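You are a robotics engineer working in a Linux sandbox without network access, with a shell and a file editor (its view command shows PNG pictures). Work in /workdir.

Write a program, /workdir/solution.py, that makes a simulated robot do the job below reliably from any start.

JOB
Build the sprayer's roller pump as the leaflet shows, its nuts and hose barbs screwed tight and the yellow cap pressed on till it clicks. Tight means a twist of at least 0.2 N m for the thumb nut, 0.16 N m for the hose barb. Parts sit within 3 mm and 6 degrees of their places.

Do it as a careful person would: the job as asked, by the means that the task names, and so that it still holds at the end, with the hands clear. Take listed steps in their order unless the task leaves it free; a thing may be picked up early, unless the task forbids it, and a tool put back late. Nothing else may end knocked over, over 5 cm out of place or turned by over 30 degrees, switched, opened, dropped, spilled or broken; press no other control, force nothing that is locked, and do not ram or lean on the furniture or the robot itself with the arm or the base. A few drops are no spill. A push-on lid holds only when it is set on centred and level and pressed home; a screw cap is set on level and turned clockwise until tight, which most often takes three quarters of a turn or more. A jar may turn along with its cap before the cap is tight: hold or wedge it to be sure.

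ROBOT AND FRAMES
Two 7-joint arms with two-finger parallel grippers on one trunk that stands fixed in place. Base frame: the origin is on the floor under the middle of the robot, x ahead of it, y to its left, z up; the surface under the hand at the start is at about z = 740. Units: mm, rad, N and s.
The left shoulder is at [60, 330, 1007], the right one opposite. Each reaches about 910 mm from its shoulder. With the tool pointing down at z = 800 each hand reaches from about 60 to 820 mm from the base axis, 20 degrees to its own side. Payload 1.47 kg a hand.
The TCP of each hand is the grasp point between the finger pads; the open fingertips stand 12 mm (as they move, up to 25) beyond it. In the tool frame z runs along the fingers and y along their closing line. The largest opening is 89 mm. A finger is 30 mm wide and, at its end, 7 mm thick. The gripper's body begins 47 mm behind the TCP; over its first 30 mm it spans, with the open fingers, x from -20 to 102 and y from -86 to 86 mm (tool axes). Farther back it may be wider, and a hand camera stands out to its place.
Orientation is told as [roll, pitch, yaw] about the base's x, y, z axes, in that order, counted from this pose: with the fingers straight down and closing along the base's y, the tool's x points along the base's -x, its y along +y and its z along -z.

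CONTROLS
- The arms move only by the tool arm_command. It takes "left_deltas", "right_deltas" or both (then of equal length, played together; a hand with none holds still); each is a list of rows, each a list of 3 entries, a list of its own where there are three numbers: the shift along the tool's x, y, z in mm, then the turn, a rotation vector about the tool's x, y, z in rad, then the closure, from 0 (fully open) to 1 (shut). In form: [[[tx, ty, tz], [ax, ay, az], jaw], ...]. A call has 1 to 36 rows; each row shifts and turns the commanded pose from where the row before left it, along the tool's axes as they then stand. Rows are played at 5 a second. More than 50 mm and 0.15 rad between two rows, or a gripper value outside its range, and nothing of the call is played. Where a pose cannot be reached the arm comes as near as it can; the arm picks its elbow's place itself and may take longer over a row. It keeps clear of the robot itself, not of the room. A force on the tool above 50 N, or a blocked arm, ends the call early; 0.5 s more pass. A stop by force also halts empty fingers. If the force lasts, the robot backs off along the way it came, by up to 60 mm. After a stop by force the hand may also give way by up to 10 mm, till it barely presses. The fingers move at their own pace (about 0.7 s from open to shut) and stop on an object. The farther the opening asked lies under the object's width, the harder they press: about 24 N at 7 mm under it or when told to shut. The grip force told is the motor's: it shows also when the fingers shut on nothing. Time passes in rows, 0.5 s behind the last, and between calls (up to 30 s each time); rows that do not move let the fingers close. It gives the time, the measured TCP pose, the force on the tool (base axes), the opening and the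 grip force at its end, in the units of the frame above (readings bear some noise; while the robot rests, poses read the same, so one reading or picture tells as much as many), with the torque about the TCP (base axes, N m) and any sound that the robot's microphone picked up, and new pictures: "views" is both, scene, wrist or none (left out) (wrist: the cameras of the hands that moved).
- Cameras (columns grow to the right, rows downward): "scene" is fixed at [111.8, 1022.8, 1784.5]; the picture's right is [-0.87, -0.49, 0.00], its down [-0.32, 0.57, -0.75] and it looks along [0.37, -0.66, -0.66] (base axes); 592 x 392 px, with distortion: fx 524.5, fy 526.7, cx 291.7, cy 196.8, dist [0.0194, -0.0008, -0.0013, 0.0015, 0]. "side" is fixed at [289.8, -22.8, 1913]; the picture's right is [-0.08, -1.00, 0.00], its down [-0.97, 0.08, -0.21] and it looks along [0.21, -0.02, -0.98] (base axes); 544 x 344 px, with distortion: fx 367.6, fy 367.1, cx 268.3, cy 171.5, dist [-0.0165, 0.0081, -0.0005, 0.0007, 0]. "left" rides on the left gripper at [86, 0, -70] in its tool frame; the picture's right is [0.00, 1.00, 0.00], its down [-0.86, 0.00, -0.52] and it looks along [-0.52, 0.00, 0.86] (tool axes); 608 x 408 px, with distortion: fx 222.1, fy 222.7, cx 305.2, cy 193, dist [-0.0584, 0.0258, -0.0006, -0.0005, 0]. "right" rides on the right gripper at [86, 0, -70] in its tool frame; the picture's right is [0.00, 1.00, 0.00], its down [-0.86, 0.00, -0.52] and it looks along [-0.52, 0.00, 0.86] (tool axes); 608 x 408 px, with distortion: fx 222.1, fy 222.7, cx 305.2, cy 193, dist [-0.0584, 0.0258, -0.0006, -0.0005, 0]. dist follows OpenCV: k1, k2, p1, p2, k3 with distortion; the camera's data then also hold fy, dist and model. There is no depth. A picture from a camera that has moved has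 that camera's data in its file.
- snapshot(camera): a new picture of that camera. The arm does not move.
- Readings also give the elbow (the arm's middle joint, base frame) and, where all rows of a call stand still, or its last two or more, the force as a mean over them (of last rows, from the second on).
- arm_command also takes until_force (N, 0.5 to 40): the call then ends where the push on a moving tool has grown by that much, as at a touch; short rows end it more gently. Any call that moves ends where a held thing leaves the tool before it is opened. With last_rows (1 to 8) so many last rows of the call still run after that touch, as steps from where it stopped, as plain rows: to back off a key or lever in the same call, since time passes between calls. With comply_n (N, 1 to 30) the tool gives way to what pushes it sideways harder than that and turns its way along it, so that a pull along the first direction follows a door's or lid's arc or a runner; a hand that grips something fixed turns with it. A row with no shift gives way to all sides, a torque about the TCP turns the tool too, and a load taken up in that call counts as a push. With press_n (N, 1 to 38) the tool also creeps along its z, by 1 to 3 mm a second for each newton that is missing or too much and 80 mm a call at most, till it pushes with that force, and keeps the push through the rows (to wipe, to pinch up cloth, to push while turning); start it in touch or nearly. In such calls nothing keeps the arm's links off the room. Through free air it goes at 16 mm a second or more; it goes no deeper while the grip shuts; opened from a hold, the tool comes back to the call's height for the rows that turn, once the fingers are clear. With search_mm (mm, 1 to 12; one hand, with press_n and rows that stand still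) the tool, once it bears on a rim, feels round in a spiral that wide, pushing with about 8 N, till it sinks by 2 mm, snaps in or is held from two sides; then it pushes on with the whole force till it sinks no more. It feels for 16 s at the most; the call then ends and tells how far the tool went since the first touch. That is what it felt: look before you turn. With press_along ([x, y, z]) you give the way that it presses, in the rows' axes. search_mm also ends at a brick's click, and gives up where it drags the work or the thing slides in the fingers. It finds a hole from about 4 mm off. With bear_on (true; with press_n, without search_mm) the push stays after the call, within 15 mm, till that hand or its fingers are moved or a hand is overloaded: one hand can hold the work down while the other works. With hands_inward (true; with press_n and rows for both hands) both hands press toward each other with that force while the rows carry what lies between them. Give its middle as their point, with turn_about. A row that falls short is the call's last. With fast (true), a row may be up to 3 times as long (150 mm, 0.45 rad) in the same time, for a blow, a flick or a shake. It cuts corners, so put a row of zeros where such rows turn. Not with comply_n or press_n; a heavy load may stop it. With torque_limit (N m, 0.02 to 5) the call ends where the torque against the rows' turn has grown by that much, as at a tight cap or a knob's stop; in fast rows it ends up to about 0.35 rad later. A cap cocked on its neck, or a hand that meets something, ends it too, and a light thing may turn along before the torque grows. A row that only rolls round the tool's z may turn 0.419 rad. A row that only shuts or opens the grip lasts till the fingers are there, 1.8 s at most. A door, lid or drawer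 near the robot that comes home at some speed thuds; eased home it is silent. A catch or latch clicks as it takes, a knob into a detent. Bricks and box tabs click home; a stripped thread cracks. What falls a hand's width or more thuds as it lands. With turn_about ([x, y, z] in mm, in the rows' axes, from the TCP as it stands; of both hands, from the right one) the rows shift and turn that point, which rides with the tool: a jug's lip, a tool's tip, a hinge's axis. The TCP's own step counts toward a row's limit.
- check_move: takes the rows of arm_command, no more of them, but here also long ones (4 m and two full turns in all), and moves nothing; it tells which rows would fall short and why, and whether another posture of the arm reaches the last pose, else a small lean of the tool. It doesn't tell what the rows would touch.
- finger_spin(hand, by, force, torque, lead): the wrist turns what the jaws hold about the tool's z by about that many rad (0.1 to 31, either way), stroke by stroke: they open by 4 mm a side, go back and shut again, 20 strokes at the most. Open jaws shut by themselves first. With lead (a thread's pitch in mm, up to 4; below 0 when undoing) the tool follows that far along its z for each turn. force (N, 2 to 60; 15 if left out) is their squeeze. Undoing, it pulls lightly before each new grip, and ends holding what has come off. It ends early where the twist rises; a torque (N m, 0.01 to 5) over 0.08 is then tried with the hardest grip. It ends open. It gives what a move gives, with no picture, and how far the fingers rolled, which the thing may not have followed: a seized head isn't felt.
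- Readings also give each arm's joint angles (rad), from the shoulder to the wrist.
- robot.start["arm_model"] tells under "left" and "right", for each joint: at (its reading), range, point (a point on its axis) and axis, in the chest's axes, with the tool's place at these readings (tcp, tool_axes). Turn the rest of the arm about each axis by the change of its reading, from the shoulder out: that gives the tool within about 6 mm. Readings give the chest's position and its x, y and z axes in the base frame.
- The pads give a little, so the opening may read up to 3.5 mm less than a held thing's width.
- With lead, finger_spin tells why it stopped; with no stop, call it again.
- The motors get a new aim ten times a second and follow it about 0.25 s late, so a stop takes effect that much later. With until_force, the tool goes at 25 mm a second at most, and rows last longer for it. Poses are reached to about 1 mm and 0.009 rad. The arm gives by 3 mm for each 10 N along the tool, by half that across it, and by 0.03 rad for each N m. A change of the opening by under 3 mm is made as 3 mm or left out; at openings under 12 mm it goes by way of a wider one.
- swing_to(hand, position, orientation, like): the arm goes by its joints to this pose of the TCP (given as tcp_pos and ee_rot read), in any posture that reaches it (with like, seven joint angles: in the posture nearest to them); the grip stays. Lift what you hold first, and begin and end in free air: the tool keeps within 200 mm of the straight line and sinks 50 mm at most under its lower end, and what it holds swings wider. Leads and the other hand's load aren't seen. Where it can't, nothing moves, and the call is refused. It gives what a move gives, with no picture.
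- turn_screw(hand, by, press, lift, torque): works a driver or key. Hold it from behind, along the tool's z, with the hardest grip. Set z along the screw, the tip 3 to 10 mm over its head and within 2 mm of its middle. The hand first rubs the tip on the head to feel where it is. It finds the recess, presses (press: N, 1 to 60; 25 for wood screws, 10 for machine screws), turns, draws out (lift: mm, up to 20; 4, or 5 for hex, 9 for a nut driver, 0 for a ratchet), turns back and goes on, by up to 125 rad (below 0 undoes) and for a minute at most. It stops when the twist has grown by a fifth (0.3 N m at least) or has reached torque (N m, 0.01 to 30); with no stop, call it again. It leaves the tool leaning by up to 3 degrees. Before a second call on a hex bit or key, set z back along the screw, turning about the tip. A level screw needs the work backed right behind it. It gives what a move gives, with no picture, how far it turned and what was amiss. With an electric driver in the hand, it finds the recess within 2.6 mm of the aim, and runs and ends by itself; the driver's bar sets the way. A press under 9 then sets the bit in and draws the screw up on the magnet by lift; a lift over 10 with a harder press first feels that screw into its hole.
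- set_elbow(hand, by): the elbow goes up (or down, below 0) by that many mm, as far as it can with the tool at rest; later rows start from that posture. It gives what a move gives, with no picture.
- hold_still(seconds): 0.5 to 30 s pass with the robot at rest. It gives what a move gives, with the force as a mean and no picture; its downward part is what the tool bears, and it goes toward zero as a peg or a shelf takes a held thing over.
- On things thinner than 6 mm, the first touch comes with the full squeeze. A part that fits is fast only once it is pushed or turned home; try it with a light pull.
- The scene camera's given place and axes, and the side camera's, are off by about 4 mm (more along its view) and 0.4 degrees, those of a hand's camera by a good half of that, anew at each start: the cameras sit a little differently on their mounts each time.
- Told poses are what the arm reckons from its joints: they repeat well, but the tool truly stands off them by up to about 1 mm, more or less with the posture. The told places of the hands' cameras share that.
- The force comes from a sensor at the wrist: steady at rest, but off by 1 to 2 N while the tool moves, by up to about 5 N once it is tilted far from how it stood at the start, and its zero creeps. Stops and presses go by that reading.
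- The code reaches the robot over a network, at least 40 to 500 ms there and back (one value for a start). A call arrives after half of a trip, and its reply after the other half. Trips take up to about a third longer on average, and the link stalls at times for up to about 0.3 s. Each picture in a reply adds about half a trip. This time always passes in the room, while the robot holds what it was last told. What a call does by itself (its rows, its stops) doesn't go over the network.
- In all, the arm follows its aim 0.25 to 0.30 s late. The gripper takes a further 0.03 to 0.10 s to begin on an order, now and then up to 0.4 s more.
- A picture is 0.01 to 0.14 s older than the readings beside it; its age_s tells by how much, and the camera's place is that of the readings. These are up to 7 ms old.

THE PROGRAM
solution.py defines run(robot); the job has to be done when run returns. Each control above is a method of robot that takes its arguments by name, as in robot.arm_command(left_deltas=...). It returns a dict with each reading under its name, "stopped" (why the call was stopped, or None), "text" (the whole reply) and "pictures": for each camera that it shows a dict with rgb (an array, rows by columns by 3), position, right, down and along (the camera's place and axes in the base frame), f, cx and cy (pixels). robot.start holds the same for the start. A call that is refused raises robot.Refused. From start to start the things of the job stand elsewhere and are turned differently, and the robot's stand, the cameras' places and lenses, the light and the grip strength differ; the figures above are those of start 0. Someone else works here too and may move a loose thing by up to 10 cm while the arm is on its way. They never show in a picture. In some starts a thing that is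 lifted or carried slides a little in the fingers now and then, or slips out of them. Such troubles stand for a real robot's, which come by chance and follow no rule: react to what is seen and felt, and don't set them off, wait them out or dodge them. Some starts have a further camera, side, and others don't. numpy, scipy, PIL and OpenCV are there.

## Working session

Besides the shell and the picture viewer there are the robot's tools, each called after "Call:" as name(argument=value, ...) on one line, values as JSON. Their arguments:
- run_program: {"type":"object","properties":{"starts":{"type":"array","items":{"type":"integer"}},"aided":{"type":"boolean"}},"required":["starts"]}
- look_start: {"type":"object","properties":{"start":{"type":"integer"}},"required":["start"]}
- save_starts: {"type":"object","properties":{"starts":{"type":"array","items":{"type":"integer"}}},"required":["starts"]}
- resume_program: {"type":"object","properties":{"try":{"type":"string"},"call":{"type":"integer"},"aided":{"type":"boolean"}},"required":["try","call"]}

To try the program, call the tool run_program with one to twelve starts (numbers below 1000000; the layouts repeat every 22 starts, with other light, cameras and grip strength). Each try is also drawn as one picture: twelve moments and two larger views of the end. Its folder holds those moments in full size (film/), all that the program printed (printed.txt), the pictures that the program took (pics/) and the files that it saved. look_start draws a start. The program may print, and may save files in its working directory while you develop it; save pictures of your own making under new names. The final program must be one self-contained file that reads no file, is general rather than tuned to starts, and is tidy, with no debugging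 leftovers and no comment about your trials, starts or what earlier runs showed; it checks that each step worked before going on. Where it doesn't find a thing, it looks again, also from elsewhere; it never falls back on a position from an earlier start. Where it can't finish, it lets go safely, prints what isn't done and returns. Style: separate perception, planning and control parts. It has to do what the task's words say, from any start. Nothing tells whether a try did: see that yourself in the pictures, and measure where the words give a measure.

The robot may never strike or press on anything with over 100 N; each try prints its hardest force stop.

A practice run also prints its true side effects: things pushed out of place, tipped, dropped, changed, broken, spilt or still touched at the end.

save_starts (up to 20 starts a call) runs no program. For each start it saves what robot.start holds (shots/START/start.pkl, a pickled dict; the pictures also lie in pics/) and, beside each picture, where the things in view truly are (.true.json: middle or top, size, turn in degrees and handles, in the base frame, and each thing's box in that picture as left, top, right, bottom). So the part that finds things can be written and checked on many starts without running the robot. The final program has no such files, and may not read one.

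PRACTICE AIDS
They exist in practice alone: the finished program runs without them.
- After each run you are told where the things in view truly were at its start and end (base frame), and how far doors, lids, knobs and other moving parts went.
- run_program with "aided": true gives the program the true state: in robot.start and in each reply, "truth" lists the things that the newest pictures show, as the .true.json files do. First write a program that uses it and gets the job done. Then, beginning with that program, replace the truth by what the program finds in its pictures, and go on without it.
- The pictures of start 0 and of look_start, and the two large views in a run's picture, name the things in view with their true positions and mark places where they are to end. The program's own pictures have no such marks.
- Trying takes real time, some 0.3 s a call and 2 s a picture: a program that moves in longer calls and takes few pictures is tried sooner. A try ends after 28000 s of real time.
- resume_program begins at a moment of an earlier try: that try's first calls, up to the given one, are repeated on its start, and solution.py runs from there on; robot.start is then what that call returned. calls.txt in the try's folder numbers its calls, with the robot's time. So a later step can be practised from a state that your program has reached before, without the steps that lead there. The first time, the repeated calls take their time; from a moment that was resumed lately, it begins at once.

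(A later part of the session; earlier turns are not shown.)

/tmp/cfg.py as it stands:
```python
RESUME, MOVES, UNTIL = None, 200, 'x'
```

Call:
run_program(starts=[22,33], aided=true)

```text
start 22: the program ran to its end; ended at 1781 s after 967 calls; force stops 0; side effects: none; picture: runs/018_start22/film.png
truly, at the start (base frame, mm): slotted rotor middle [764.0, 334.0, 795.0], turned -160.0 degrees; pump roller middle [766.0, -271.0, 762.0], turned 100.0 degrees; pump roller middle [391.0, 24.0, 762.0], turned 70.0 degrees; pump roller middle [747.0, -327.0, 762.0], turned 88.0 degrees; pump roller middle [728.0, -378.0, 762.0], turned 104.0 degrees; pump roller middle [503.0, -284.0, 749.0], turned -82.0 degrees; pump roller middle [750.0, 21.0, 762.0], turned -135.0 degrees; pump roller middle [461.0, -340.0, 762.0], turned 64.0 degrees; pump roller middle [407.0, -143.0, 762.0], turned -173.0 degrees; end plate middle [582.0, 442.0, 752.0], turned -137.0 degrees; shaft seal middle [677.0, 303.0, 744.0], turned -121.0 degrees; pump bearing middle [664.0, 230.0, 745.0], turned -25.0 degrees; thumb nut middle [671.0, -230.0, 751.0], turned -23.0 degrees; thumb nut middle [608.0, -427.0, 751.0], turned 79.0 degrees; thumb nut middle [469.0, -132.0, 751.0], turned 97.0 degrees; thumb nut middle [837.0, -335.0, 751.0], turned -83.0 degrees
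truly, at the end (base frame, mm): slotted rotor middle [600.0, 0.0, 808.0], turned 178.0 degrees; pump roller middle [320.0, 75.0, 762.0], turned -126.0 degrees; pump roller middle [601.0, 34.0, 792.0], turned 87.0 degrees; pump roller middle [566.0, 1.0, 792.0], turned 31.0 degrees; pump roller middle [577.0, 24.0, 792.0], turned 168.0 degrees; pump roller middle [600.0, -34.0, 792.0], turned 11.0 degrees; pump roller middle [575.0, -23.0, 792.0], turned 130.0 degrees; pump roller middle [624.0, 22.0, 792.0], turned 87.0 degrees; pump roller middle [633.0, -1.0, 792.0], turned -172.0 degrees; end plate middle [582.0, 442.0, 752.0], turned -137.0 degrees; shaft seal middle [677.0, 303.0, 744.0], turned -121.0 degrees; pump bearing middle [664.0, 230.0, 745.0], turned -25.0 degrees; thumb nut middle [671.0, -230.0, 751.0], turned -23.0 degrees; thumb nut middle [608.0, -427.0, 751.0], turned 79.0 degrees; thumb nut middle [469.0, -132.0, 751.0], turned 97.0 degrees; thumb nut middle [837.0, -335.0, 751.0], turned -83.0 degrees
45 Setback: the rotor is not where it was.
113 Setback: the roller is not where it was.
256 Setback: the roller is not where it was.
318 Setback: the roller does not show in its seat.
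365 Setback: the roller is not where it was.
436 Setback: the roller does not go in.
460 Setback: the roller does not go in.
484 Setback: the roller does not go in.
508 Setback: the roller does not go in.
532 Setback: the roller does not go in.
534 Setback: the right arm did not get there: stopped (right hand): the held thing left the tool; the commanded pose is now the measured one.
604 Setback: the roller is not where it was.
673 Setback: the roller is not where it was.
725 Setback: swing_to was refused: it found no way there; nothing moved.
967 Not done: roller 8, end plate 1, thumb nut 1, thumb nut 2, thumb nut 3, thumb nut 4, seal 1, bearing 1, hose barb 1, hose barb 2, cap 1

start 33: the program ran to its end; ended at 2981 s after 1615 calls; force stops 0; side effects: none; picture: runs/018_start33/film.png
truly, at the start (base frame, mm): slotted rotor middle [408.0, 56.0, 795.0], turned 170.0 degrees; pump roller middle [381.0, -137.0, 762.0], turned 93.0 degrees; pump roller middle [651.0, -213.0, 762.0], turned 156.0 degrees; pump roller middle [756.0, 26.0, 762.0], turned -62.0 degrees; pump roller middle [624.0, -68.0, 762.0], turned 100.0 degrees; pump roller middle [628.0, -286.0, 762.0], turned -92.0 degrees; pump roller middle [746.0, -16.0, 762.0], turned -46.0 degrees; pump roller middle [736.0, -86.0, 762.0], turned -170.0 degrees; pump roller middle [665.0, -122.0, 762.0], turned 178.0 degrees; end plate middle [599.0, 473.0, 752.0], turned -96.0 degrees; shaft seal middle [675.0, 302.0, 744.0], turned -88.0 degrees; pump bearing middle [843.0, 400.0, 745.0], turned -132.0 degrees; thumb nut middle [734.0, 219.0, 751.0], turned 160.0 degrees; thumb nut middle [392.0, -200.0, 751.0], turned 133.0 degrees; thumb nut middle [449.0, -220.0, 751.0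], turned 133.0 degrees; thumb nut middle [779.0, -237.0, 751.0], turned -2.0 degrees
truly, at the end (base frame, mm): slotted rotor middle [601.0, 100.0, 808.0], turned -179.0 degrees; pump roller middle [577.0, 124.0, 792.0], turned 34.0 degrees; pump roller middle [575.0, 75.0, 792.0], turned -178.0 degrees; pump roller middle [600.0, 133.0, 792.0], turned -108.0 degrees; pump roller middle [624.0, 124.0, 792.0], turned 147.0 degrees; pump roller middle [564.0, 100.0, 792.0], turned -63.0 degrees; pump roller middle [634.0, 101.0, 792.0], turned -34.0 degrees; pump roller middle [624.0, 77.0, 792.0], turned 132.0 degrees; pump roller middle [600.0, 65.0, 792.0], turned -125.0 degrees; end plate middle [601.0, 99.0, 827.0], turned -90.0 degrees; shaft seal middle [601.0, 100.0, 827.0], turned -87.0 degrees; pump bearing middle [601.0, 100.0, 836.0], turned -177.0 degrees; thumb nut middle [559.0, 141.0, 834.0], turned -174.0 degrees; thumb nut middle [641.0, 59.0, 834.0], turned 157.0 degrees; thumb nut middle [641.0, 141.0, 834.0], turned 174.0 degrees; thumb nut middle [559.0, 59.0, 834.0], turned 22.0 degrees
45 Setback: the rotor is not where it was.
158 Setback: the roller is not where it was.
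229 Setback: the roller is not where it was.
301 Setback: the roller is not where it was.
362 Setback: the roller does not show in its seat.
470 Setback: the roller is not where it was.
986 Setback: the bearing does not show in its seat.
1615 Not done: bearing 1, hose barb 1, hose barb 2, cap 1
```

```bash
cd /workdir && wc -l src/* dev/*.py dev/*.sh && cat dev/mk.sh dev/build.sh dev/hook.py dev/run1.py
```

```text
    16 src/00_head.py
   270 src/10_geom.py
   138 src/12_parts.py
    99 src/14_kinds.py
   371 src/20_view.py
    65 src/25_world.py
   441 src/30_plan.py
   160 src/40_control.py
   123 src/45_hands.py
   253 src/50_job.py
    43 dev/base0.py
    40 dev/collect.py
    23 dev/diag.py
    90 dev/hook.py
    38 dev/kin0.py
    26 dev/m_grip.py
    18 dev/m_parts.py
    24 dev/m_parts2.py
    13 dev/m_pump.py
    58 dev/off.py
     7 dev/run1.py
     9 dev/see.py
    18 dev/sh.py
    42 dev/surv.py
    15 dev/t_map.py
    25 dev/t_plan.py
    29 dev/t_world.py
     6 dev/truth.py
    55 dev/vis0.py
    32 dev/x1.py
    24 dev/x2.py
    18 dev/x3.py
     9 dev/x4.py
    12 dev/x5.py
     3 dev/build.sh
     5 dev/mk.sh
  2618 total
#!/bin/bash
# usage: mk.sh RESUME MOVES UNTIL [runfile]
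cd /workdir; r=None; [ "$1" != "-" ] && r="'/workdir/runs/$1.pkl'"
echo "RESUME, MOVES, UNTIL = $r, $2, '$3'" > /tmp/cfg.py
dev/build.sh dev/hook.py /tmp/cfg.py ${4:-dev/run1.py}
#!/bin/bash
# usage: build.sh [extra dev files...]
cd /workdir; cat src/*.py "$@" > solution.py; python -m py_compile solution.py && rm -rf __pycache__; wc -l solution.py

import pickle, time, traceback, os, builtins
_LOG = open('log.txt', 'w', buffering=1)
def print(*a, **k):
    builtins.print(*a, file=_LOG)
    if k.get('loud') or str(a[0]).startswith(('Setback', 'Stopped', 'Not done', 'The pump')): builtins.print(DEV['n'], *a)
np.set_printoptions(precision=2, suppress=True, linewidth=200)
KINDS = {k.name: k for k in PARTS + (PUMP, ROLLER_RACK, ROTOR_BLOCK, TENT)}
NAMES = {'slotted rotor': ROTOR, 'pump roller': ROLLER, 'end plate': PLATE, 'shaft seal': SEAL, 'pump bearing': BEARING, 'thumb nut': NUT, 'hose barb': BARB, 'shaft cap': CAP}
DEV = dict(n=0, truth=[], cpu=time.process_time(), b=None)
def fmt(t):
    return (f"{t.kind.name[:9]}({t.pose[0,3]:.1f},{t.pose[1,3]:.1f},{t.pose[2,3]:.1f}" + (f" tilt {np.degrees(tilt_of(t.pose)):.0f}" if tilt_of(t.pose) > .1
            else f" y{np.degrees(wrap(azimuth(t.pose[:3,0]),t.kind.period)):.1f}" if t.kind.period else '') + ")")
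def true_of(thing):
    c = [t for t in DEV['truth'] if NAMES.get(t['name']) is thing.kind]
    return min(c, key=lambda t: norm(thing.middle - t['centre']), default=None)
def note(tag, thing, *more):
    t = true_of(thing)
    print('   #', tag, fmt(thing), *[f'{m:.2f}' if isinstance(m, float) else m for m in more],
          *(['err', thing.middle - t['centre'], 'tilt', t['tilt'], 'yaw', t['yaw']] if t else []))
def pack(ts): return [(t.kind.name, t.pose, t.kind.shape.solids[0].plan if t.kind.name == 'clutter' else None) for t in ts]
def state(b):
    w = b.world; h = b.hands.hold
    return dict(n=DEV['n'], start={k: v for k, v in b.rig.reading.items() if k not in ('pictures', 'truth')}, pump=w.pump.pose, top=w.bench.top.plan if w.bench else None,
        fixtures=pack(w.fixtures), loose=pack(w.loose), seated=pack(w.seated), seats=[SEATS.index(s) for s in b.open_seats], hand=b.hands.arm.hand,
        surveys=b.surveys, known=b.parts_known, hold=h and (h.thing.kind.name, h.in_tool, h.width), shunned=b.planner.shunned,
        arms={h: (a.aim, a.opening, a.camera.mount, a.camera.gain) for h, a in b.rig.arms.items()})
_call = Rig.call
def call(self, control, **a):
    DEV['n'] += 1; cpu = time.process_time() - DEV['cpu']
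    try: r = _call(self, control, **a)
    except Setback as e: print(DEV['n'], 'REFUSED', e, a); raise
    if 'truth' in r and r.get('pictures'): DEV['truth'] = r['truth']
    h = a.get('hand') or a.get('camera') or ('left' if 'left_deltas' in a else 'right'); arm = self.arms[h]
    if control == 'snapshot':
        p = dict(r['pictures'][h]); p.update(tag=DEV['n'], cam=h, truth=r.get('truth'), read={k: v for k, v in self.reading.items() if k not in ('pictures', 'text', 'truth', 'arm_model')})
        p['st'] = DEV['b'] and state(DEV['b']); p['png'] = cv2.imencode('.png', p.pop('rgb'))[1]
        pickle.dump(p, open(f"shot{DEV['n']}.pkl", 'wb'))
    else:
        opts = {k: v for k, v in a.items() if k not in ('hand', 'position', 'orientation', 'like') and 'deltas' not in k}
        extra = {k: (v.replace('the force on the tool changed by as much as was asked', 'touch').split('; the commanded')[0] if isinstance(v, str) else v) for k, v in r.items() if not k.startswith(('left_', 'right_', 'chest', 'left joints', 'right joints', 'stopped in')) and k not in ('text', 't', 'pictures', 'truth') and v}
        print(DEV['n'], h[0], control[:5], len(a.get(h + '_deltas', [])) or '', opts or '', f"t{r['t']:.0f}", arm.read('tcp_pos'), 'F', arm.read('contact_force'), 'w', arm.width, 'g', arm.read('grasp_force'), 'tw %.2f' % arm.twist, extra or '', f'cpu{cpu:.1f}' if cpu > 1 else '')
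    DEV['cpu'] = time.process_time()
    return r
Rig.call = call
def wrap_(cls, name, after):
    f = getattr(cls, name)
    def g(self, *a, **k):
        r = f(self, *a, **k); after(self, r, *a, **k); return r
    setattr(cls, name, g)
_advance = Builder.advance
def advance(b):
    DEV['b'] = b; pickle.dump(state(b), open(f"state{DEV['n']}.pkl", 'wb')); print('== state', DEV['n'], 'next', b.open_seats[0].kind.name, len(b.open_seats))
    if b.open_seats[0].kind.name == UNTIL or DEV.setdefault('moves', 0) >= MOVES: raise KeyboardInterrupt
    DEV['moves'] += 1
    _advance(b)
Builder.advance = advance
wrap_(World, 'map_bench', lambda w, r, v: print('   # map', [fmt(t) for t in w.things], 'lack', {k.name: w.lacking(k) for k in PARTS if w.lacking(k)}))
wrap_(World, 'locate_pump', lambda w, r, *a: note('pump', w.pump, r, *[fmt(t) for t in w.seated if t.kind in (ROTOR, PLATE)]))
wrap_(Planner, 'plan', lambda P, r, *a: r and print('   # plan', r.hand, fmt(r.thing), 'lean %.0f face %.0f open %.0f/%.0f cost %.1f' % (np.degrees(np.arcsin(r.grasp.tool[2, 0])), np.degrees(azimuth(r.grasp.tool[:3, 0])), r.grasp.opening, r.grasp.width, r.cost), '->', r.seat.index if r.seat else r.release[:3, 3]))
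def confirm(w, thing, views, _f=World.confirm):
    t = Thing(thing.kind, thing.pose); sc = examine(t, views, w.besides(thing), 3.0); note('A', t, float(sc), 'moved', t.middle - thing.middle)
    return _f(w, thing, views)
World.confirm = confirm
def shows_top(w, thing, radius, views, _f=World.shows_top):
    pts = apply(thing.pose, ring(radius, thing.kind.height, 24)); note('top', thing, float(colour_share(thing.kind.colour, pts[None], views, w.besides(thing)).mean()))
    return _f(w, thing, radius, views)
World.shows_top = shows_top
def check_hold(H, view, _f=Hands.check_hold):
    th = Thing(H.hold.thing.kind, view.tool @ H.hold.in_tool); R = view.tool[:3, :3]; t = true_of(th); out = []
    for pr in ((1, .2, .005), (3, 5, .1)):
        s, e = H.hold.seen(view, H.world.things, *pr); out += ['|', (s.middle - th.middle) @ R, np.degrees(turn_of(s.pose[:3, :3] @ th.pose[:3, :3].T) @ R).round(1), '%.2f' % e]
    print('   # held', DEV['n'], th.kind.name[:5], *out, *(['true', (t['centre'] - th.middle) @ R, 'tilt', t['tilt']] if t else []))
    return _f(H, view)
Hands.check_hold = check_hold
def _touch(arm, r, distance, force):
    b = DEV['b']
    if not b.hands.hold: print('   # touch', b.open_seats[0].kind.name, '%.1f' % (arm.tip_height - b.world.pump.pose[2, 3] - b.open_seats[0].top))
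wrap_(Arm, 'press', _touch)
def restore(robot, fn):
    s = pickle.load(open(fn, 'rb')); DEV['n'] = s['n']
    for k, v in s['start'].items(): robot.start.setdefault(k, v)
    robot.start['pictures'] = {h: dict(position=Z, right=X, down=Y, along=Z) for h in ('left', 'right')}
    b = Builder(Rig(robot), Thing(PUMP, s['pump'])); w = b.world
    un = lambda ts: [Thing(KINDS[n] if pl is None else Kind('clutter', 1, Shape([Prism(pl, 0, 200)]), 'pale'), p) for n, p, pl in ts]
    w.bench = Bench.__new__(Bench); w.bench.top = Prism(s['top'], -1e4, 1e4)
    w.fixtures, w.loose, w.seated = un(s['fixtures']), un(s['loose']), un(s['seated'])
    b.open_seats = [SEATS[i] for i in s['seats']]; b.hands.arm = b.rig.arms[s['hand']]; b.surveys = s.get('surveys', 1); b.parts_known = s.get('known', 0); b.planner.shunned = s.get('shunned', [])
    for h, a in b.rig.arms.items(): a.aim, a.opening, a.camera.mount, a.camera.gain = s['arms'][h]
    return b
_run = run
def run(robot):
    try:
        if not RESUME: return _run(robot)
        b = restore(robot, RESUME); b.build(); b.hands.park(); print('The pump: seats left', len(b.open_seats))
    except KeyboardInterrupt: pass
    except Exception: print(traceback.format_exc(), loud=True)
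```

```bash
cd /workdir && cat src/00_head* src/10_geom* src/12_parts*
```

```text
"""Builds the roller pump of the leaflet with a two-armed robot.

The file has four parts: geometry (poses and the shapes of the parts), perception, planning and control.
The job itself, step by step as in the leaflet, stands at the end.
Lengths are in mm, angles in rad, forces in N; poses are 4x4 matrices in the base frame.
"""
import functools
import itertools
from dataclasses import dataclass, replace

import cv2
import numpy as np
from scipy import ndimage
from scipy.linalg import block_diag
from scipy.spatial.transform import Rotation

# ======================================================================================================================
# Geometry
# ======================================================================================================================

X, Y, Z = np.eye(3)
TABLE = 740.0
SKIN = 0.25
TOOL_DOWN = np.diag([-1.0, 1.0, -1.0])


def norm(v):
    return np.sqrt(np.square(v).sum(axis=-1))


def unit(v):
    v = np.asarray(v, float)
    return v / np.maximum(norm(v), 1e-9)[..., None]


def wrap(angle, period=2 * np.pi):
    return (angle + period / 2) % period - period / 2


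def turn(vector):
    return cv2.Rodrigues(np.asarray(vector, float))[0]


def turn_of(rotation):
    return Rotation.from_matrix(rotation).as_rotvec()


def turn_onto(a, b):
    """The shortest rotation that takes the direction a to b."""
    axis = np.cross(a, b)
    if norm(axis) < 1e-9:
        axis = np.cross(a, X if abs(a[0]) < 0.9 else Y)
    return turn(unit(axis) * np.arctan2(norm(np.cross(a, b)), np.dot(a, b)))


def heading(angle):
    return np.array([np.cos(angle), np.sin(angle), 0.0])


def azimuth(v):
    return float(np.arctan2(v[1], v[0]))


def frame(position=(0, 0, 0), rotation=None):
    pose = np.eye(4)
    pose[:3, 3] = position
    if rotation is not None:
        pose[:3, :3] = rotation
    return pose


def inverse(pose):
    return frame(-pose[:3, :3].T @ pose[:3, 3], pose[:3, :3].T)


def apply(pose, points):
    return np.asarray(points) @ pose[:3, :3].T + pose[:3, 3]


def shifted(pose, shift):
    return frame(shift) @ pose


def turned(pose, vector, about=None):
    """The pose turned by a rotation vector of the base frame, about its own origin or a given point."""
    about = pose[:3, 3] if about is None else np.asarray(about)
    return frame(about, turn(vector)) @ frame(-about) @ pose


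def offset(start, end):
    """The shift and the turn, in base axes, that take one pose to another."""
    return end[:3, 3] - start[:3, 3], turn_of(end[:3, :3] @ start[:3, :3].T)


def tilt_of(pose):
    return float(np.arccos(np.clip(pose[2, 2], -1, 1)))


def ring(radius, z, count, centre=(0, 0), phase=0.0):
    angles = phase + np.arange(count) * 2 * np.pi / count
    return np.column_stack([centre[0] + radius * np.cos(angles), centre[1] + radius * np.sin(angles),
                            np.full(count, float(z))])


def circle_edge(radius, z, centre=(0, 0)):
    """Points and tangents along a circle."""
    count = int(np.clip(10 * radius ** 0.5, 12, 80))
    return ring(radius, z, count, centre), ring(1, 0, count, phase=np.pi / 2)


def line_edge(a, b):
    """Points and tangents along a straight edge, without its ends."""
    count = int(np.clip(1.6 * norm(b - a) ** 0.5, 2, 20))
    share = (np.arange(count) + 1) / (count + 1)
    return a + np.outer(share, b - a), np.tile(unit(b - a), (count, 1))


def extruded(flat, z, z0, z1):
    """Signed distance to a solid between two heights, from the signed distance to its ground plan."""
    along = np.maximum(z0 - z, z - z1)
    return np.minimum(np.maximum(flat, along), 0) + np.hypot(np.maximum(flat, 0), np.maximum(along, 0))


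def between_planes(starts, ways, normals, offsets):
    """The stretch of each ray that lies within a set of planes, apart from its very start."""
    rates = ways @ normals.T
    rates[rates == 0] = 1e-9
    lengths = (offsets - SKIN - starts @ normals.T) / rates
    return np.where(rates < 0, lengths, 1.5).max(axis=1), np.where(rates > 0, lengths, 1e6).min(axis=1)


def within_circle(starts, ways, centre, radius):
    """The stretch of each ray that lies over a circle of the ground plan; empty if it passes by."""
    starts, ways = starts[:, :2] - centre, ways[:, :2]
    speed = np.sum(ways ** 2, axis=1) + 1e-12
    nearest = -np.sum(starts * ways, axis=1) / speed
    half = np.sqrt(np.maximum(nearest ** 2 - (np.sum(starts ** 2, axis=1) - radius ** 2) / speed, 0))
    return nearest - half, nearest + half


class Tube:
    """A cylinder along z, with a bore that may lie off its axis."""

    def __init__(self, radius, z0, z1, bore=0.0, centre=(0, 0), bore_centre=None, chamfer=0.0, plain=False):
        self.radius, self.z0, self.z1, self.bore, self.chamfer, self.plain = radius, z0, z1, bore, chamfer, plain
        self.centre = np.array(centre, float)
        self.bore_centre = self.centre if bore_centre is None else np.array(bore_centre, float)

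    def distance(self, p):
        flat = np.hypot(p[..., 0] - self.centre[0], p[..., 1] - self.centre[1]) - self.radius
        if self.bore:
            inner = np.hypot(p[..., 0] - self.bore_centre[0], p[..., 1] - self.bore_centre[1])
            flat = np.maximum(flat, self.bore - inner)
        return extruded(flat, p[..., 2], self.z0, self.z1)

    def stretch(self, starts, ways):
        enter, leave = between_planes(starts, ways, np.array([Z, -Z]), np.array([self.z1, -self.z0]))
        near, far = within_circle(starts, ways, self.centre, self.radius - SKIN)
        return np.maximum(np.maximum(enter, near), 1.5), np.minimum(leave, far)

    def blocks(self, starts, ways):
        enter, leave = self.stretch(starts, ways)
        near, far = within_circle(starts, ways, self.bore_centre, self.bore + SKIN) if self.bore else (1e6, 1e6)
        return (enter < leave) & ((enter < near) | (leave > far))

    def corners(self):
        return np.vstack([ring(self.radius, z, 16, self.centre) for z in (self.z0, self.z1)])

    def edges(self, eye):
        found = []
        if self.plain:
            return found
        for z, inward in ((self.z0, 1), (self.z1, -1)):
            points, tangents = circle_edge(self.radius, z, self.centre)
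            if self.chamfer:
                outward = np.cross(tangents, Z)
                end_seen = (eye[2] - z) * inward < 0
                side_seen = np.sum((eye - points) * outward, axis=1) > 0
                sharp = np.where(side_seen, 0.5 if end_seen else 0.6, 0.6)[:, None]
                points = points + self.chamfer * (inward * (1 - sharp) * Z - sharp * outward)
            found.append((points, tangents))
            if self.bore:
                found.append(circle_edge(self.bore, z, self.bore_centre))
        away = eye[:2] - self.centre
        spread = np.arccos(min(1.0, self.radius / max(norm(away), 1e-6)))
        for side in (-1, 1):
            foot = np.append(self.centre, 0) + self.radius * heading(azimuth(away) + side * spread)
            found.append(line_edge(foot + self.z0 * Z, foot + self.z1 * Z))
        return found


class Prism:
    """A convex ground plan (counter-clockwise), drawn out along z."""

    def __init__(self, plan, z0, z1):
        self.plan, self.z0, self.z1 = np.array(plan, float)[:, :2], z0, z1
        sides = unit(np.roll(self.plan, -1, axis=0) - self.plan)
        self.normals = np.column_stack([sides[:, 1], -sides[:, 0]])
        self.offsets = np.sum(self.normals * self.plan, axis=1)

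    def distance(self, p):
        return extruded((p[..., :2] @ self.normals.T - self.offsets).max(-1), p[..., 2], self.z0, self.z1)

    def blocks(self, starts, ways):
        normals = np.vstack([np.pad(self.normals, ((0, 0), (0, 1))), Z, -Z])
        enter, leave = between_planes(starts, ways, normals, np.append(self.offsets, [self.z1, -self.z0]))
        return enter < leave

    def corners(self):
        return np.vstack([np.column_stack([self.plan, np.full(len(self.plan), z)]) for z in (self.z0, self.z1)])

    def edges(self, eye):
        low, high = np.split(self.corners(), 2)
        found = [line_edge(a, b) for a, b in zip(low, high)]
        return found + [line_edge(a, b) for rim in (low, high) for a, b in zip(rim, np.roll(rim, -1, axis=0))]


def box(x0, x1, y0, y1, z0, z1):
    return Prism([(x0, y0), (x1, y0), (x1, y1), (x0, y1)], z0, z1)


class SlottedDrum(Tube):
    """The rotor's body: a cylinder with round-bottomed slots, the first of them along x."""

    def __init__(self, radius, z0, z1, slots, pitch_radius, half_width):
        super().__init__(radius, z0, z1)
        self.slots, self.pitch_radius, self.half_width = slots, pitch_radius, half_width

    def distance(self, p):
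        r = np.hypot(p[..., 0], p[..., 1])
        angle = wrap(np.arctan2(p[..., 1], p[..., 0]), 2 * np.pi / self.slots)
        slot = np.hypot(np.minimum(r * np.cos(angle) - self.pitch_radius, 0), r * np.sin(angle))
        return extruded(np.maximum(r - self.radius, self.half_width - slot), p[..., 2], self.z0, self.z1)

    def blocks(self, starts, ways):
        enter, leave = self.stretch(starts, ways)
        hit = enter < leave
        lengths = np.linspace(enter[hit], leave[hit], 14, axis=1)[:, 1:-1, None]
        hit[hit] = (self.distance(starts[hit, None] + ways[hit, None] * lengths) < -SKIN).any(axis=1)
        return hit

    def edges(self, eye):
        mouth = np.sqrt(self.radius ** 2 - self.half_width ** 2)
        arc = ring(1, 0, 16)[4:13]
        one = []
        for z in (self.z0, self.z1):
            one.append((arc * self.half_width + [self.pitch_radius, 0, z], np.cross(Z, arc)))
            tooth = heading(np.pi / self.slots)
            one.append((np.array([tooth * self.radius + z * Z]), np.array([np.cross(Z, tooth)])))
        for y in (-self.half_width, self.half_width):
            one.append(line_edge(np.array([mouth, y, self.z0]), np.array([mouth, y, self.z1])))
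            one.append(line_edge(np.array([self.pitch_radius, y, self.z1]), np.array([mouth, y, self.z1])))
        points, tangents = (np.vstack(part) for part in zip(*one))
        turns = [turn(Z * 2 * np.pi * k / self.slots) for k in range(self.slots)]
        return [(points @ r.T, tangents @ r.T) for r in turns]


class Shape:
    """A rigid thing in its own frame: solids, holes drilled into them from above, and circles that show as edges."""

    def __init__(self, solids, marks=(), holes=()):
        self.solids, self.holes = solids, holes
        self.marks = list(marks) + [circle_edge(hole.radius, hole.z1, hole.centre) for hole in holes]
        self.corners = np.vstack([solid.corners() for solid in solids])
        self.middle = (self.corners.min(0) + self.corners.max(0)) / 2
        self.reach = float(norm(self.corners - self.middle).max())

    def distance(self, points):
        distance = np.min([solid.distance(points) for solid in self.solids], axis=0)
        for hole in self.holes:
            inner = np.minimum(hole.radius - norm(points[..., :2] - hole.centre), points[..., 2] - hole.z0)
            distance = np.maximum(distance, inner)
        return distance

    def edges(self, eye):
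        parts = [edge for solid in self.solids for edge in solid.edges(eye)] + self.marks
        return tuple(np.vstack(part) for part in zip(*parts))

    def hides(self, points, eye):
        """Which points (in the shape's frame) lie behind or in this shape, seen from the eye."""
        ways = unit(eye - points)
        ahead = np.maximum(np.sum((self.middle - points) * ways, axis=1), 0)
        near = norm(points + ways * ahead[:, None] - self.middle) < self.reach
        if near.any():
            near[near] = np.any([solid.blocks(points[near], ways[near]) for solid in self.solids], axis=0)
        return near
# The pump body stands on the table; x points away from the side that bears the lettering.
BASE_TOP, FLOOR, FACE, STUD_TOP, PORT_TOP = 8.0, 30.6, 75.5, 98.4, 56.1
BORE_RADIUS, BORE_CENTRE = 44.6, (-2.0, 0.0)
STUDS = ring(58.0, 0, 4, phase=np.pi / 4)
PORTS = np.array([[0, 100.0, 0], [0, -100.0, 0]])
SLOTS, SLOT_RADIUS = 8, 32.8
STUB, PLATE_THICKNESS, POCKET_FLOOR, BOSS_TOP = 18.0, 8.0, 7.6, 24.0
THREAD_LENGTH = 11.5

BODY = Shape(
    [box(-78.3, 78.3, -133.3, 133.3, 0, BASE_TOP),
     Tube(67.6, BASE_TOP, FACE, BORE_RADIUS, bore_centre=BORE_CENTRE),
     Tube(60, BASE_TOP, FLOOR, 7.7, plain=True)]
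    + [Tube(3.8, FACE, STUD_TOP, centre=stud[:2]) for stud in STUDS]
    + [Tube(18.5, BASE_TOP, PORT_TOP, 10.3, centre=port[:2]) for port in PORTS]
    + [Tube(14, BASE_TOP, 42, centre=port[:2] * share, plain=True) for port in PORTS for share in (0.75, 1)]
    + [Tube(7, BASE_TOP, 13, centre=(x, y), plain=True) for x in (-66, 66) for y in (-121, 121)],
    [circle_edge(7.7, FLOOR), circle_edge(48.8, FACE), circle_edge(51.2, FACE)])
RACK = Shape([box(-47.5, 47.5, -89.5, 89.5, 0, 15)],
             holes=[Tube(10.1, 4, 15, centre=(25 * i, 22 * j)) for i in (-1, 1) for j in (-3, -1, 1, 3)])
BLOCK = Shape([box(-42.5, 42.5, -42.5, 42.5, 0, 24.3)], holes=[Tube(8.3, 2, 24.3)])

# The leaflet is a tent. Its shape is drawn out along its foot edge; LEAFLET_STANDING sets it on that edge.
LEAFLET_WIDTH = 431.0
LEAFLET = Shape([Prism([(0, 0), (197, 0), (98.5, 292)], -LEAFLET_WIDTH / 2, LEAFLET_WIDTH / 2)])
LEAFLET_STANDING = frame(rotation=turn(X * np.pi / 2))


def fingertip(width):
    """How far the fingertips stand beyond the TCP: they swing on parallel links."""
    return np.sqrt(54.7 ** 2 - (width / 2 - 9.4) ** 2) - 29.6


# The gripper's solids are drawn out along the tool's x; GRIPPER_IN_TOOL takes them to the tool frame.
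GRIPPER_IN_TOOL = frame(rotation=np.column_stack([Y, Z, X]))
CAMERA_IN_TOOL = np.array([86.0, 0.0, -70.0])


@functools.lru_cache(maxsize=None)
def gripper(width):
    """The gripper at an opening in whole mm. The first four solids are the fingers."""
    half, tip = width / 2, fingertip(width)
    pads = [box(*sorted(side * (half + y) for y in (0, thick)), tip - back, tip - front, -15.3, 15.3)
            for thick, front, back in ((7, 0, 12), (13.5, 12, 50)) for side in (-1, 1)]
    link = np.array([(half + 14, tip - 42), (half + 3, tip - 50), (45, -92), (66 + half / 2, tip - 80)])
    links = [Prism(link, -12, 12), Prism(link[::-1] * [-1, 1], -12, 12)]
    body = [box(-55, 55, -85, -47, -24, 30), box(-52, 52, -150, -85, -37, 38), box(-19, 19, -123, -84, -59, -37)]
    camera = [box(-15, 15, -102, -63, 78, 113), box(-8, 8, -130, -85, 38, 78)]
    return Shape(pads + links + body + camera)


@functools.lru_cache(maxsize=None)
def gripper_skin(width):
    """Points on the fingers, and on the rest of the gripper, in the tool frame."""
    skins = []
    for index, solid in enumerate(gripper(width).solids):
        c = solid.corners()
        spacing = 5 if index < 4 else 9
        counts = [int(np.ceil(norm(c[k] - c[0]) / spacing)) + 1 for k in (1, 3, 4)]
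        grid = np.stack(np.meshgrid(*[np.linspace(0, 1, n) for n in counts]), -1).reshape(-1, 3)
        u, v, w = grid[((grid == 0) | (grid == 1)).any(axis=1)].T[..., None]
        flat = (1 - v) * ((1 - u) * c[0] + u * c[1]) + v * ((1 - u) * c[3] + u * c[2])
        skins.append(apply(GRIPPER_IN_TOOL, flat + w * (c[4] - c[0])))
    return np.vstack(skins[:4]), np.vstack(skins[4:])


class Kinematics:
    """An arm's joints. Postures are sought with the elbow straight up, the third joint at zero."""

    FREE = [0, 1, 3, 4, 5, 6]
    LEAST_BEND = 0.6

    def __init__(self, model, chest):
        self.home = np.array(model['at'])
        self.limits = np.array(model['range'])
        self.points = apply(chest, model['point'])
        self.axes = unit(model['axis']) @ chest[:3, :3].T
        self.tool = chest @ frame(model['tcp'], Rotation.from_matrix(np.transpose(model['tool_axes'])).as_matrix())
        self.shoulder = self.points[0]

    def forward(self, angles):
        """Tool poses, joint points and joint axes for rows of joint angles."""
        count = len(angles)
        chain = np.tile(np.eye(4), (count, 1, 1))
        points, axes = np.zeros((count, 7, 3)), np.zeros((count, 7, 3))
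        for i, (point, axis) in enumerate(zip(self.points, self.axes)):
            points[:, i] = chain[:, :3, :3] @ point + chain[:, :3, 3]
            axes[:, i] = chain[:, :3, :3] @ axis
            link = np.tile(np.eye(4), (count, 1, 1))
            link[:, :3, :3] = Rotation.from_rotvec(np.outer(angles[:, i] - self.home[i], axis)).as_matrix()
            link[:, :3, 3] = point - link[:, :3, :3] @ point
            chain = chain @ link
        return chain @ self.tool, points, axes

    def solve(self, poses):
        """Joint angles for tool poses, and which of them are well within the arm's reach."""
        poses = np.asarray(poses).reshape(-1, 4, 4)
        out = poses[:, :3, 3] - 200 * poses[:, :3, 2] - self.shoulder
        bearing = np.arctan2(out[:, 1], out[:, 0])
        angles = np.tile([0, 0.3, 0, 1.8, 0, 1.0, 0], (len(poses), 1))
        angles[:, 0] = bearing * np.sign(self.axes[0, 2])
        tools, _, axes = self.forward(angles)
        across = np.cross(tools[:, :3, 1], poses[:, :3, 1])
        angles[:, 6] = np.arctan2(np.sum(across * axes[:, 6], 1), np.sum(tools[:, :3, 1] * poses[:, :3, 1], 1))
        for _ in range(25):
            tools, points, axes = self.forward(angles)
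            spin = Rotation.from_matrix(poses[:, :3, :3] @ tools[:, :3, :3].transpose(0, 2, 1)).as_rotvec()
            error = np.hstack([(poses[:, :3, 3] - tools[:, :3, 3]) / 300, spin])
            if norm(error).max() < 1e-3:
                break
            lever = np.cross(axes, tools[:, None, :3, 3] - points) / 300
            effect = np.concatenate([lever, axes], axis=2)[:, self.FREE]
            step = np.linalg.solve(effect @ effect.transpose(0, 2, 1) + 5e-4 * np.eye(6), effect @ error[..., None])
            angles[:, self.FREE] += step[..., 0] / np.maximum(1, abs(step).max(axis=1) / 0.4)
        angles[:, 6] = wrap(angles[:, 6])
        within = ((angles > self.limits[:, 0] + 0.15) & (angles < self.limits[:, 1] - 0.15)).all(axis=1)
        return angles, within & (norm(error) < 4e-3) & (angles[:, 3] > self.LEAST_BEND) & (angles[:, 5] > -0.4)

    def reaches(self, pose):
        return bool(self.solve(pose)[1].all())

    def within_reach(self, pose):
        """The pose, moved toward or away from the shoulder as far as it takes for the arm to reach it."""
        inward = unit((self.shoulder - pose[:3, 3]) * [1, 1, 0])
        steps = sorted(range(-100, 400, 10), key=abs)
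        poses = [pose] if self.reaches(pose) else [shifted(pose, step * inward) for step in steps]
        return poses[int(self.solve(poses)[1].argmax())]

    def balls(self, angles):
        """Centres of balls, 50 mm in radius, that cover wrist and forearm."""
        tools, points, axes = self.forward(np.atleast_2d(angles))
        elbow, wrist = points[:, 3], points[:, 5]
        neck = [tools[:, :3, 3] - back * tools[:, :3, 2] for back in (175, 210, 245)]
        forearm = [wrist + share * (elbow - wrist) + side * 45 * axes[:, 5]
                   for share in (0, 0.2, 0.4, 0.7) for side in (-1, 1)]
        return np.stack(neck + forearm + [(neck[2] + wrist) / 2], axis=1)
```

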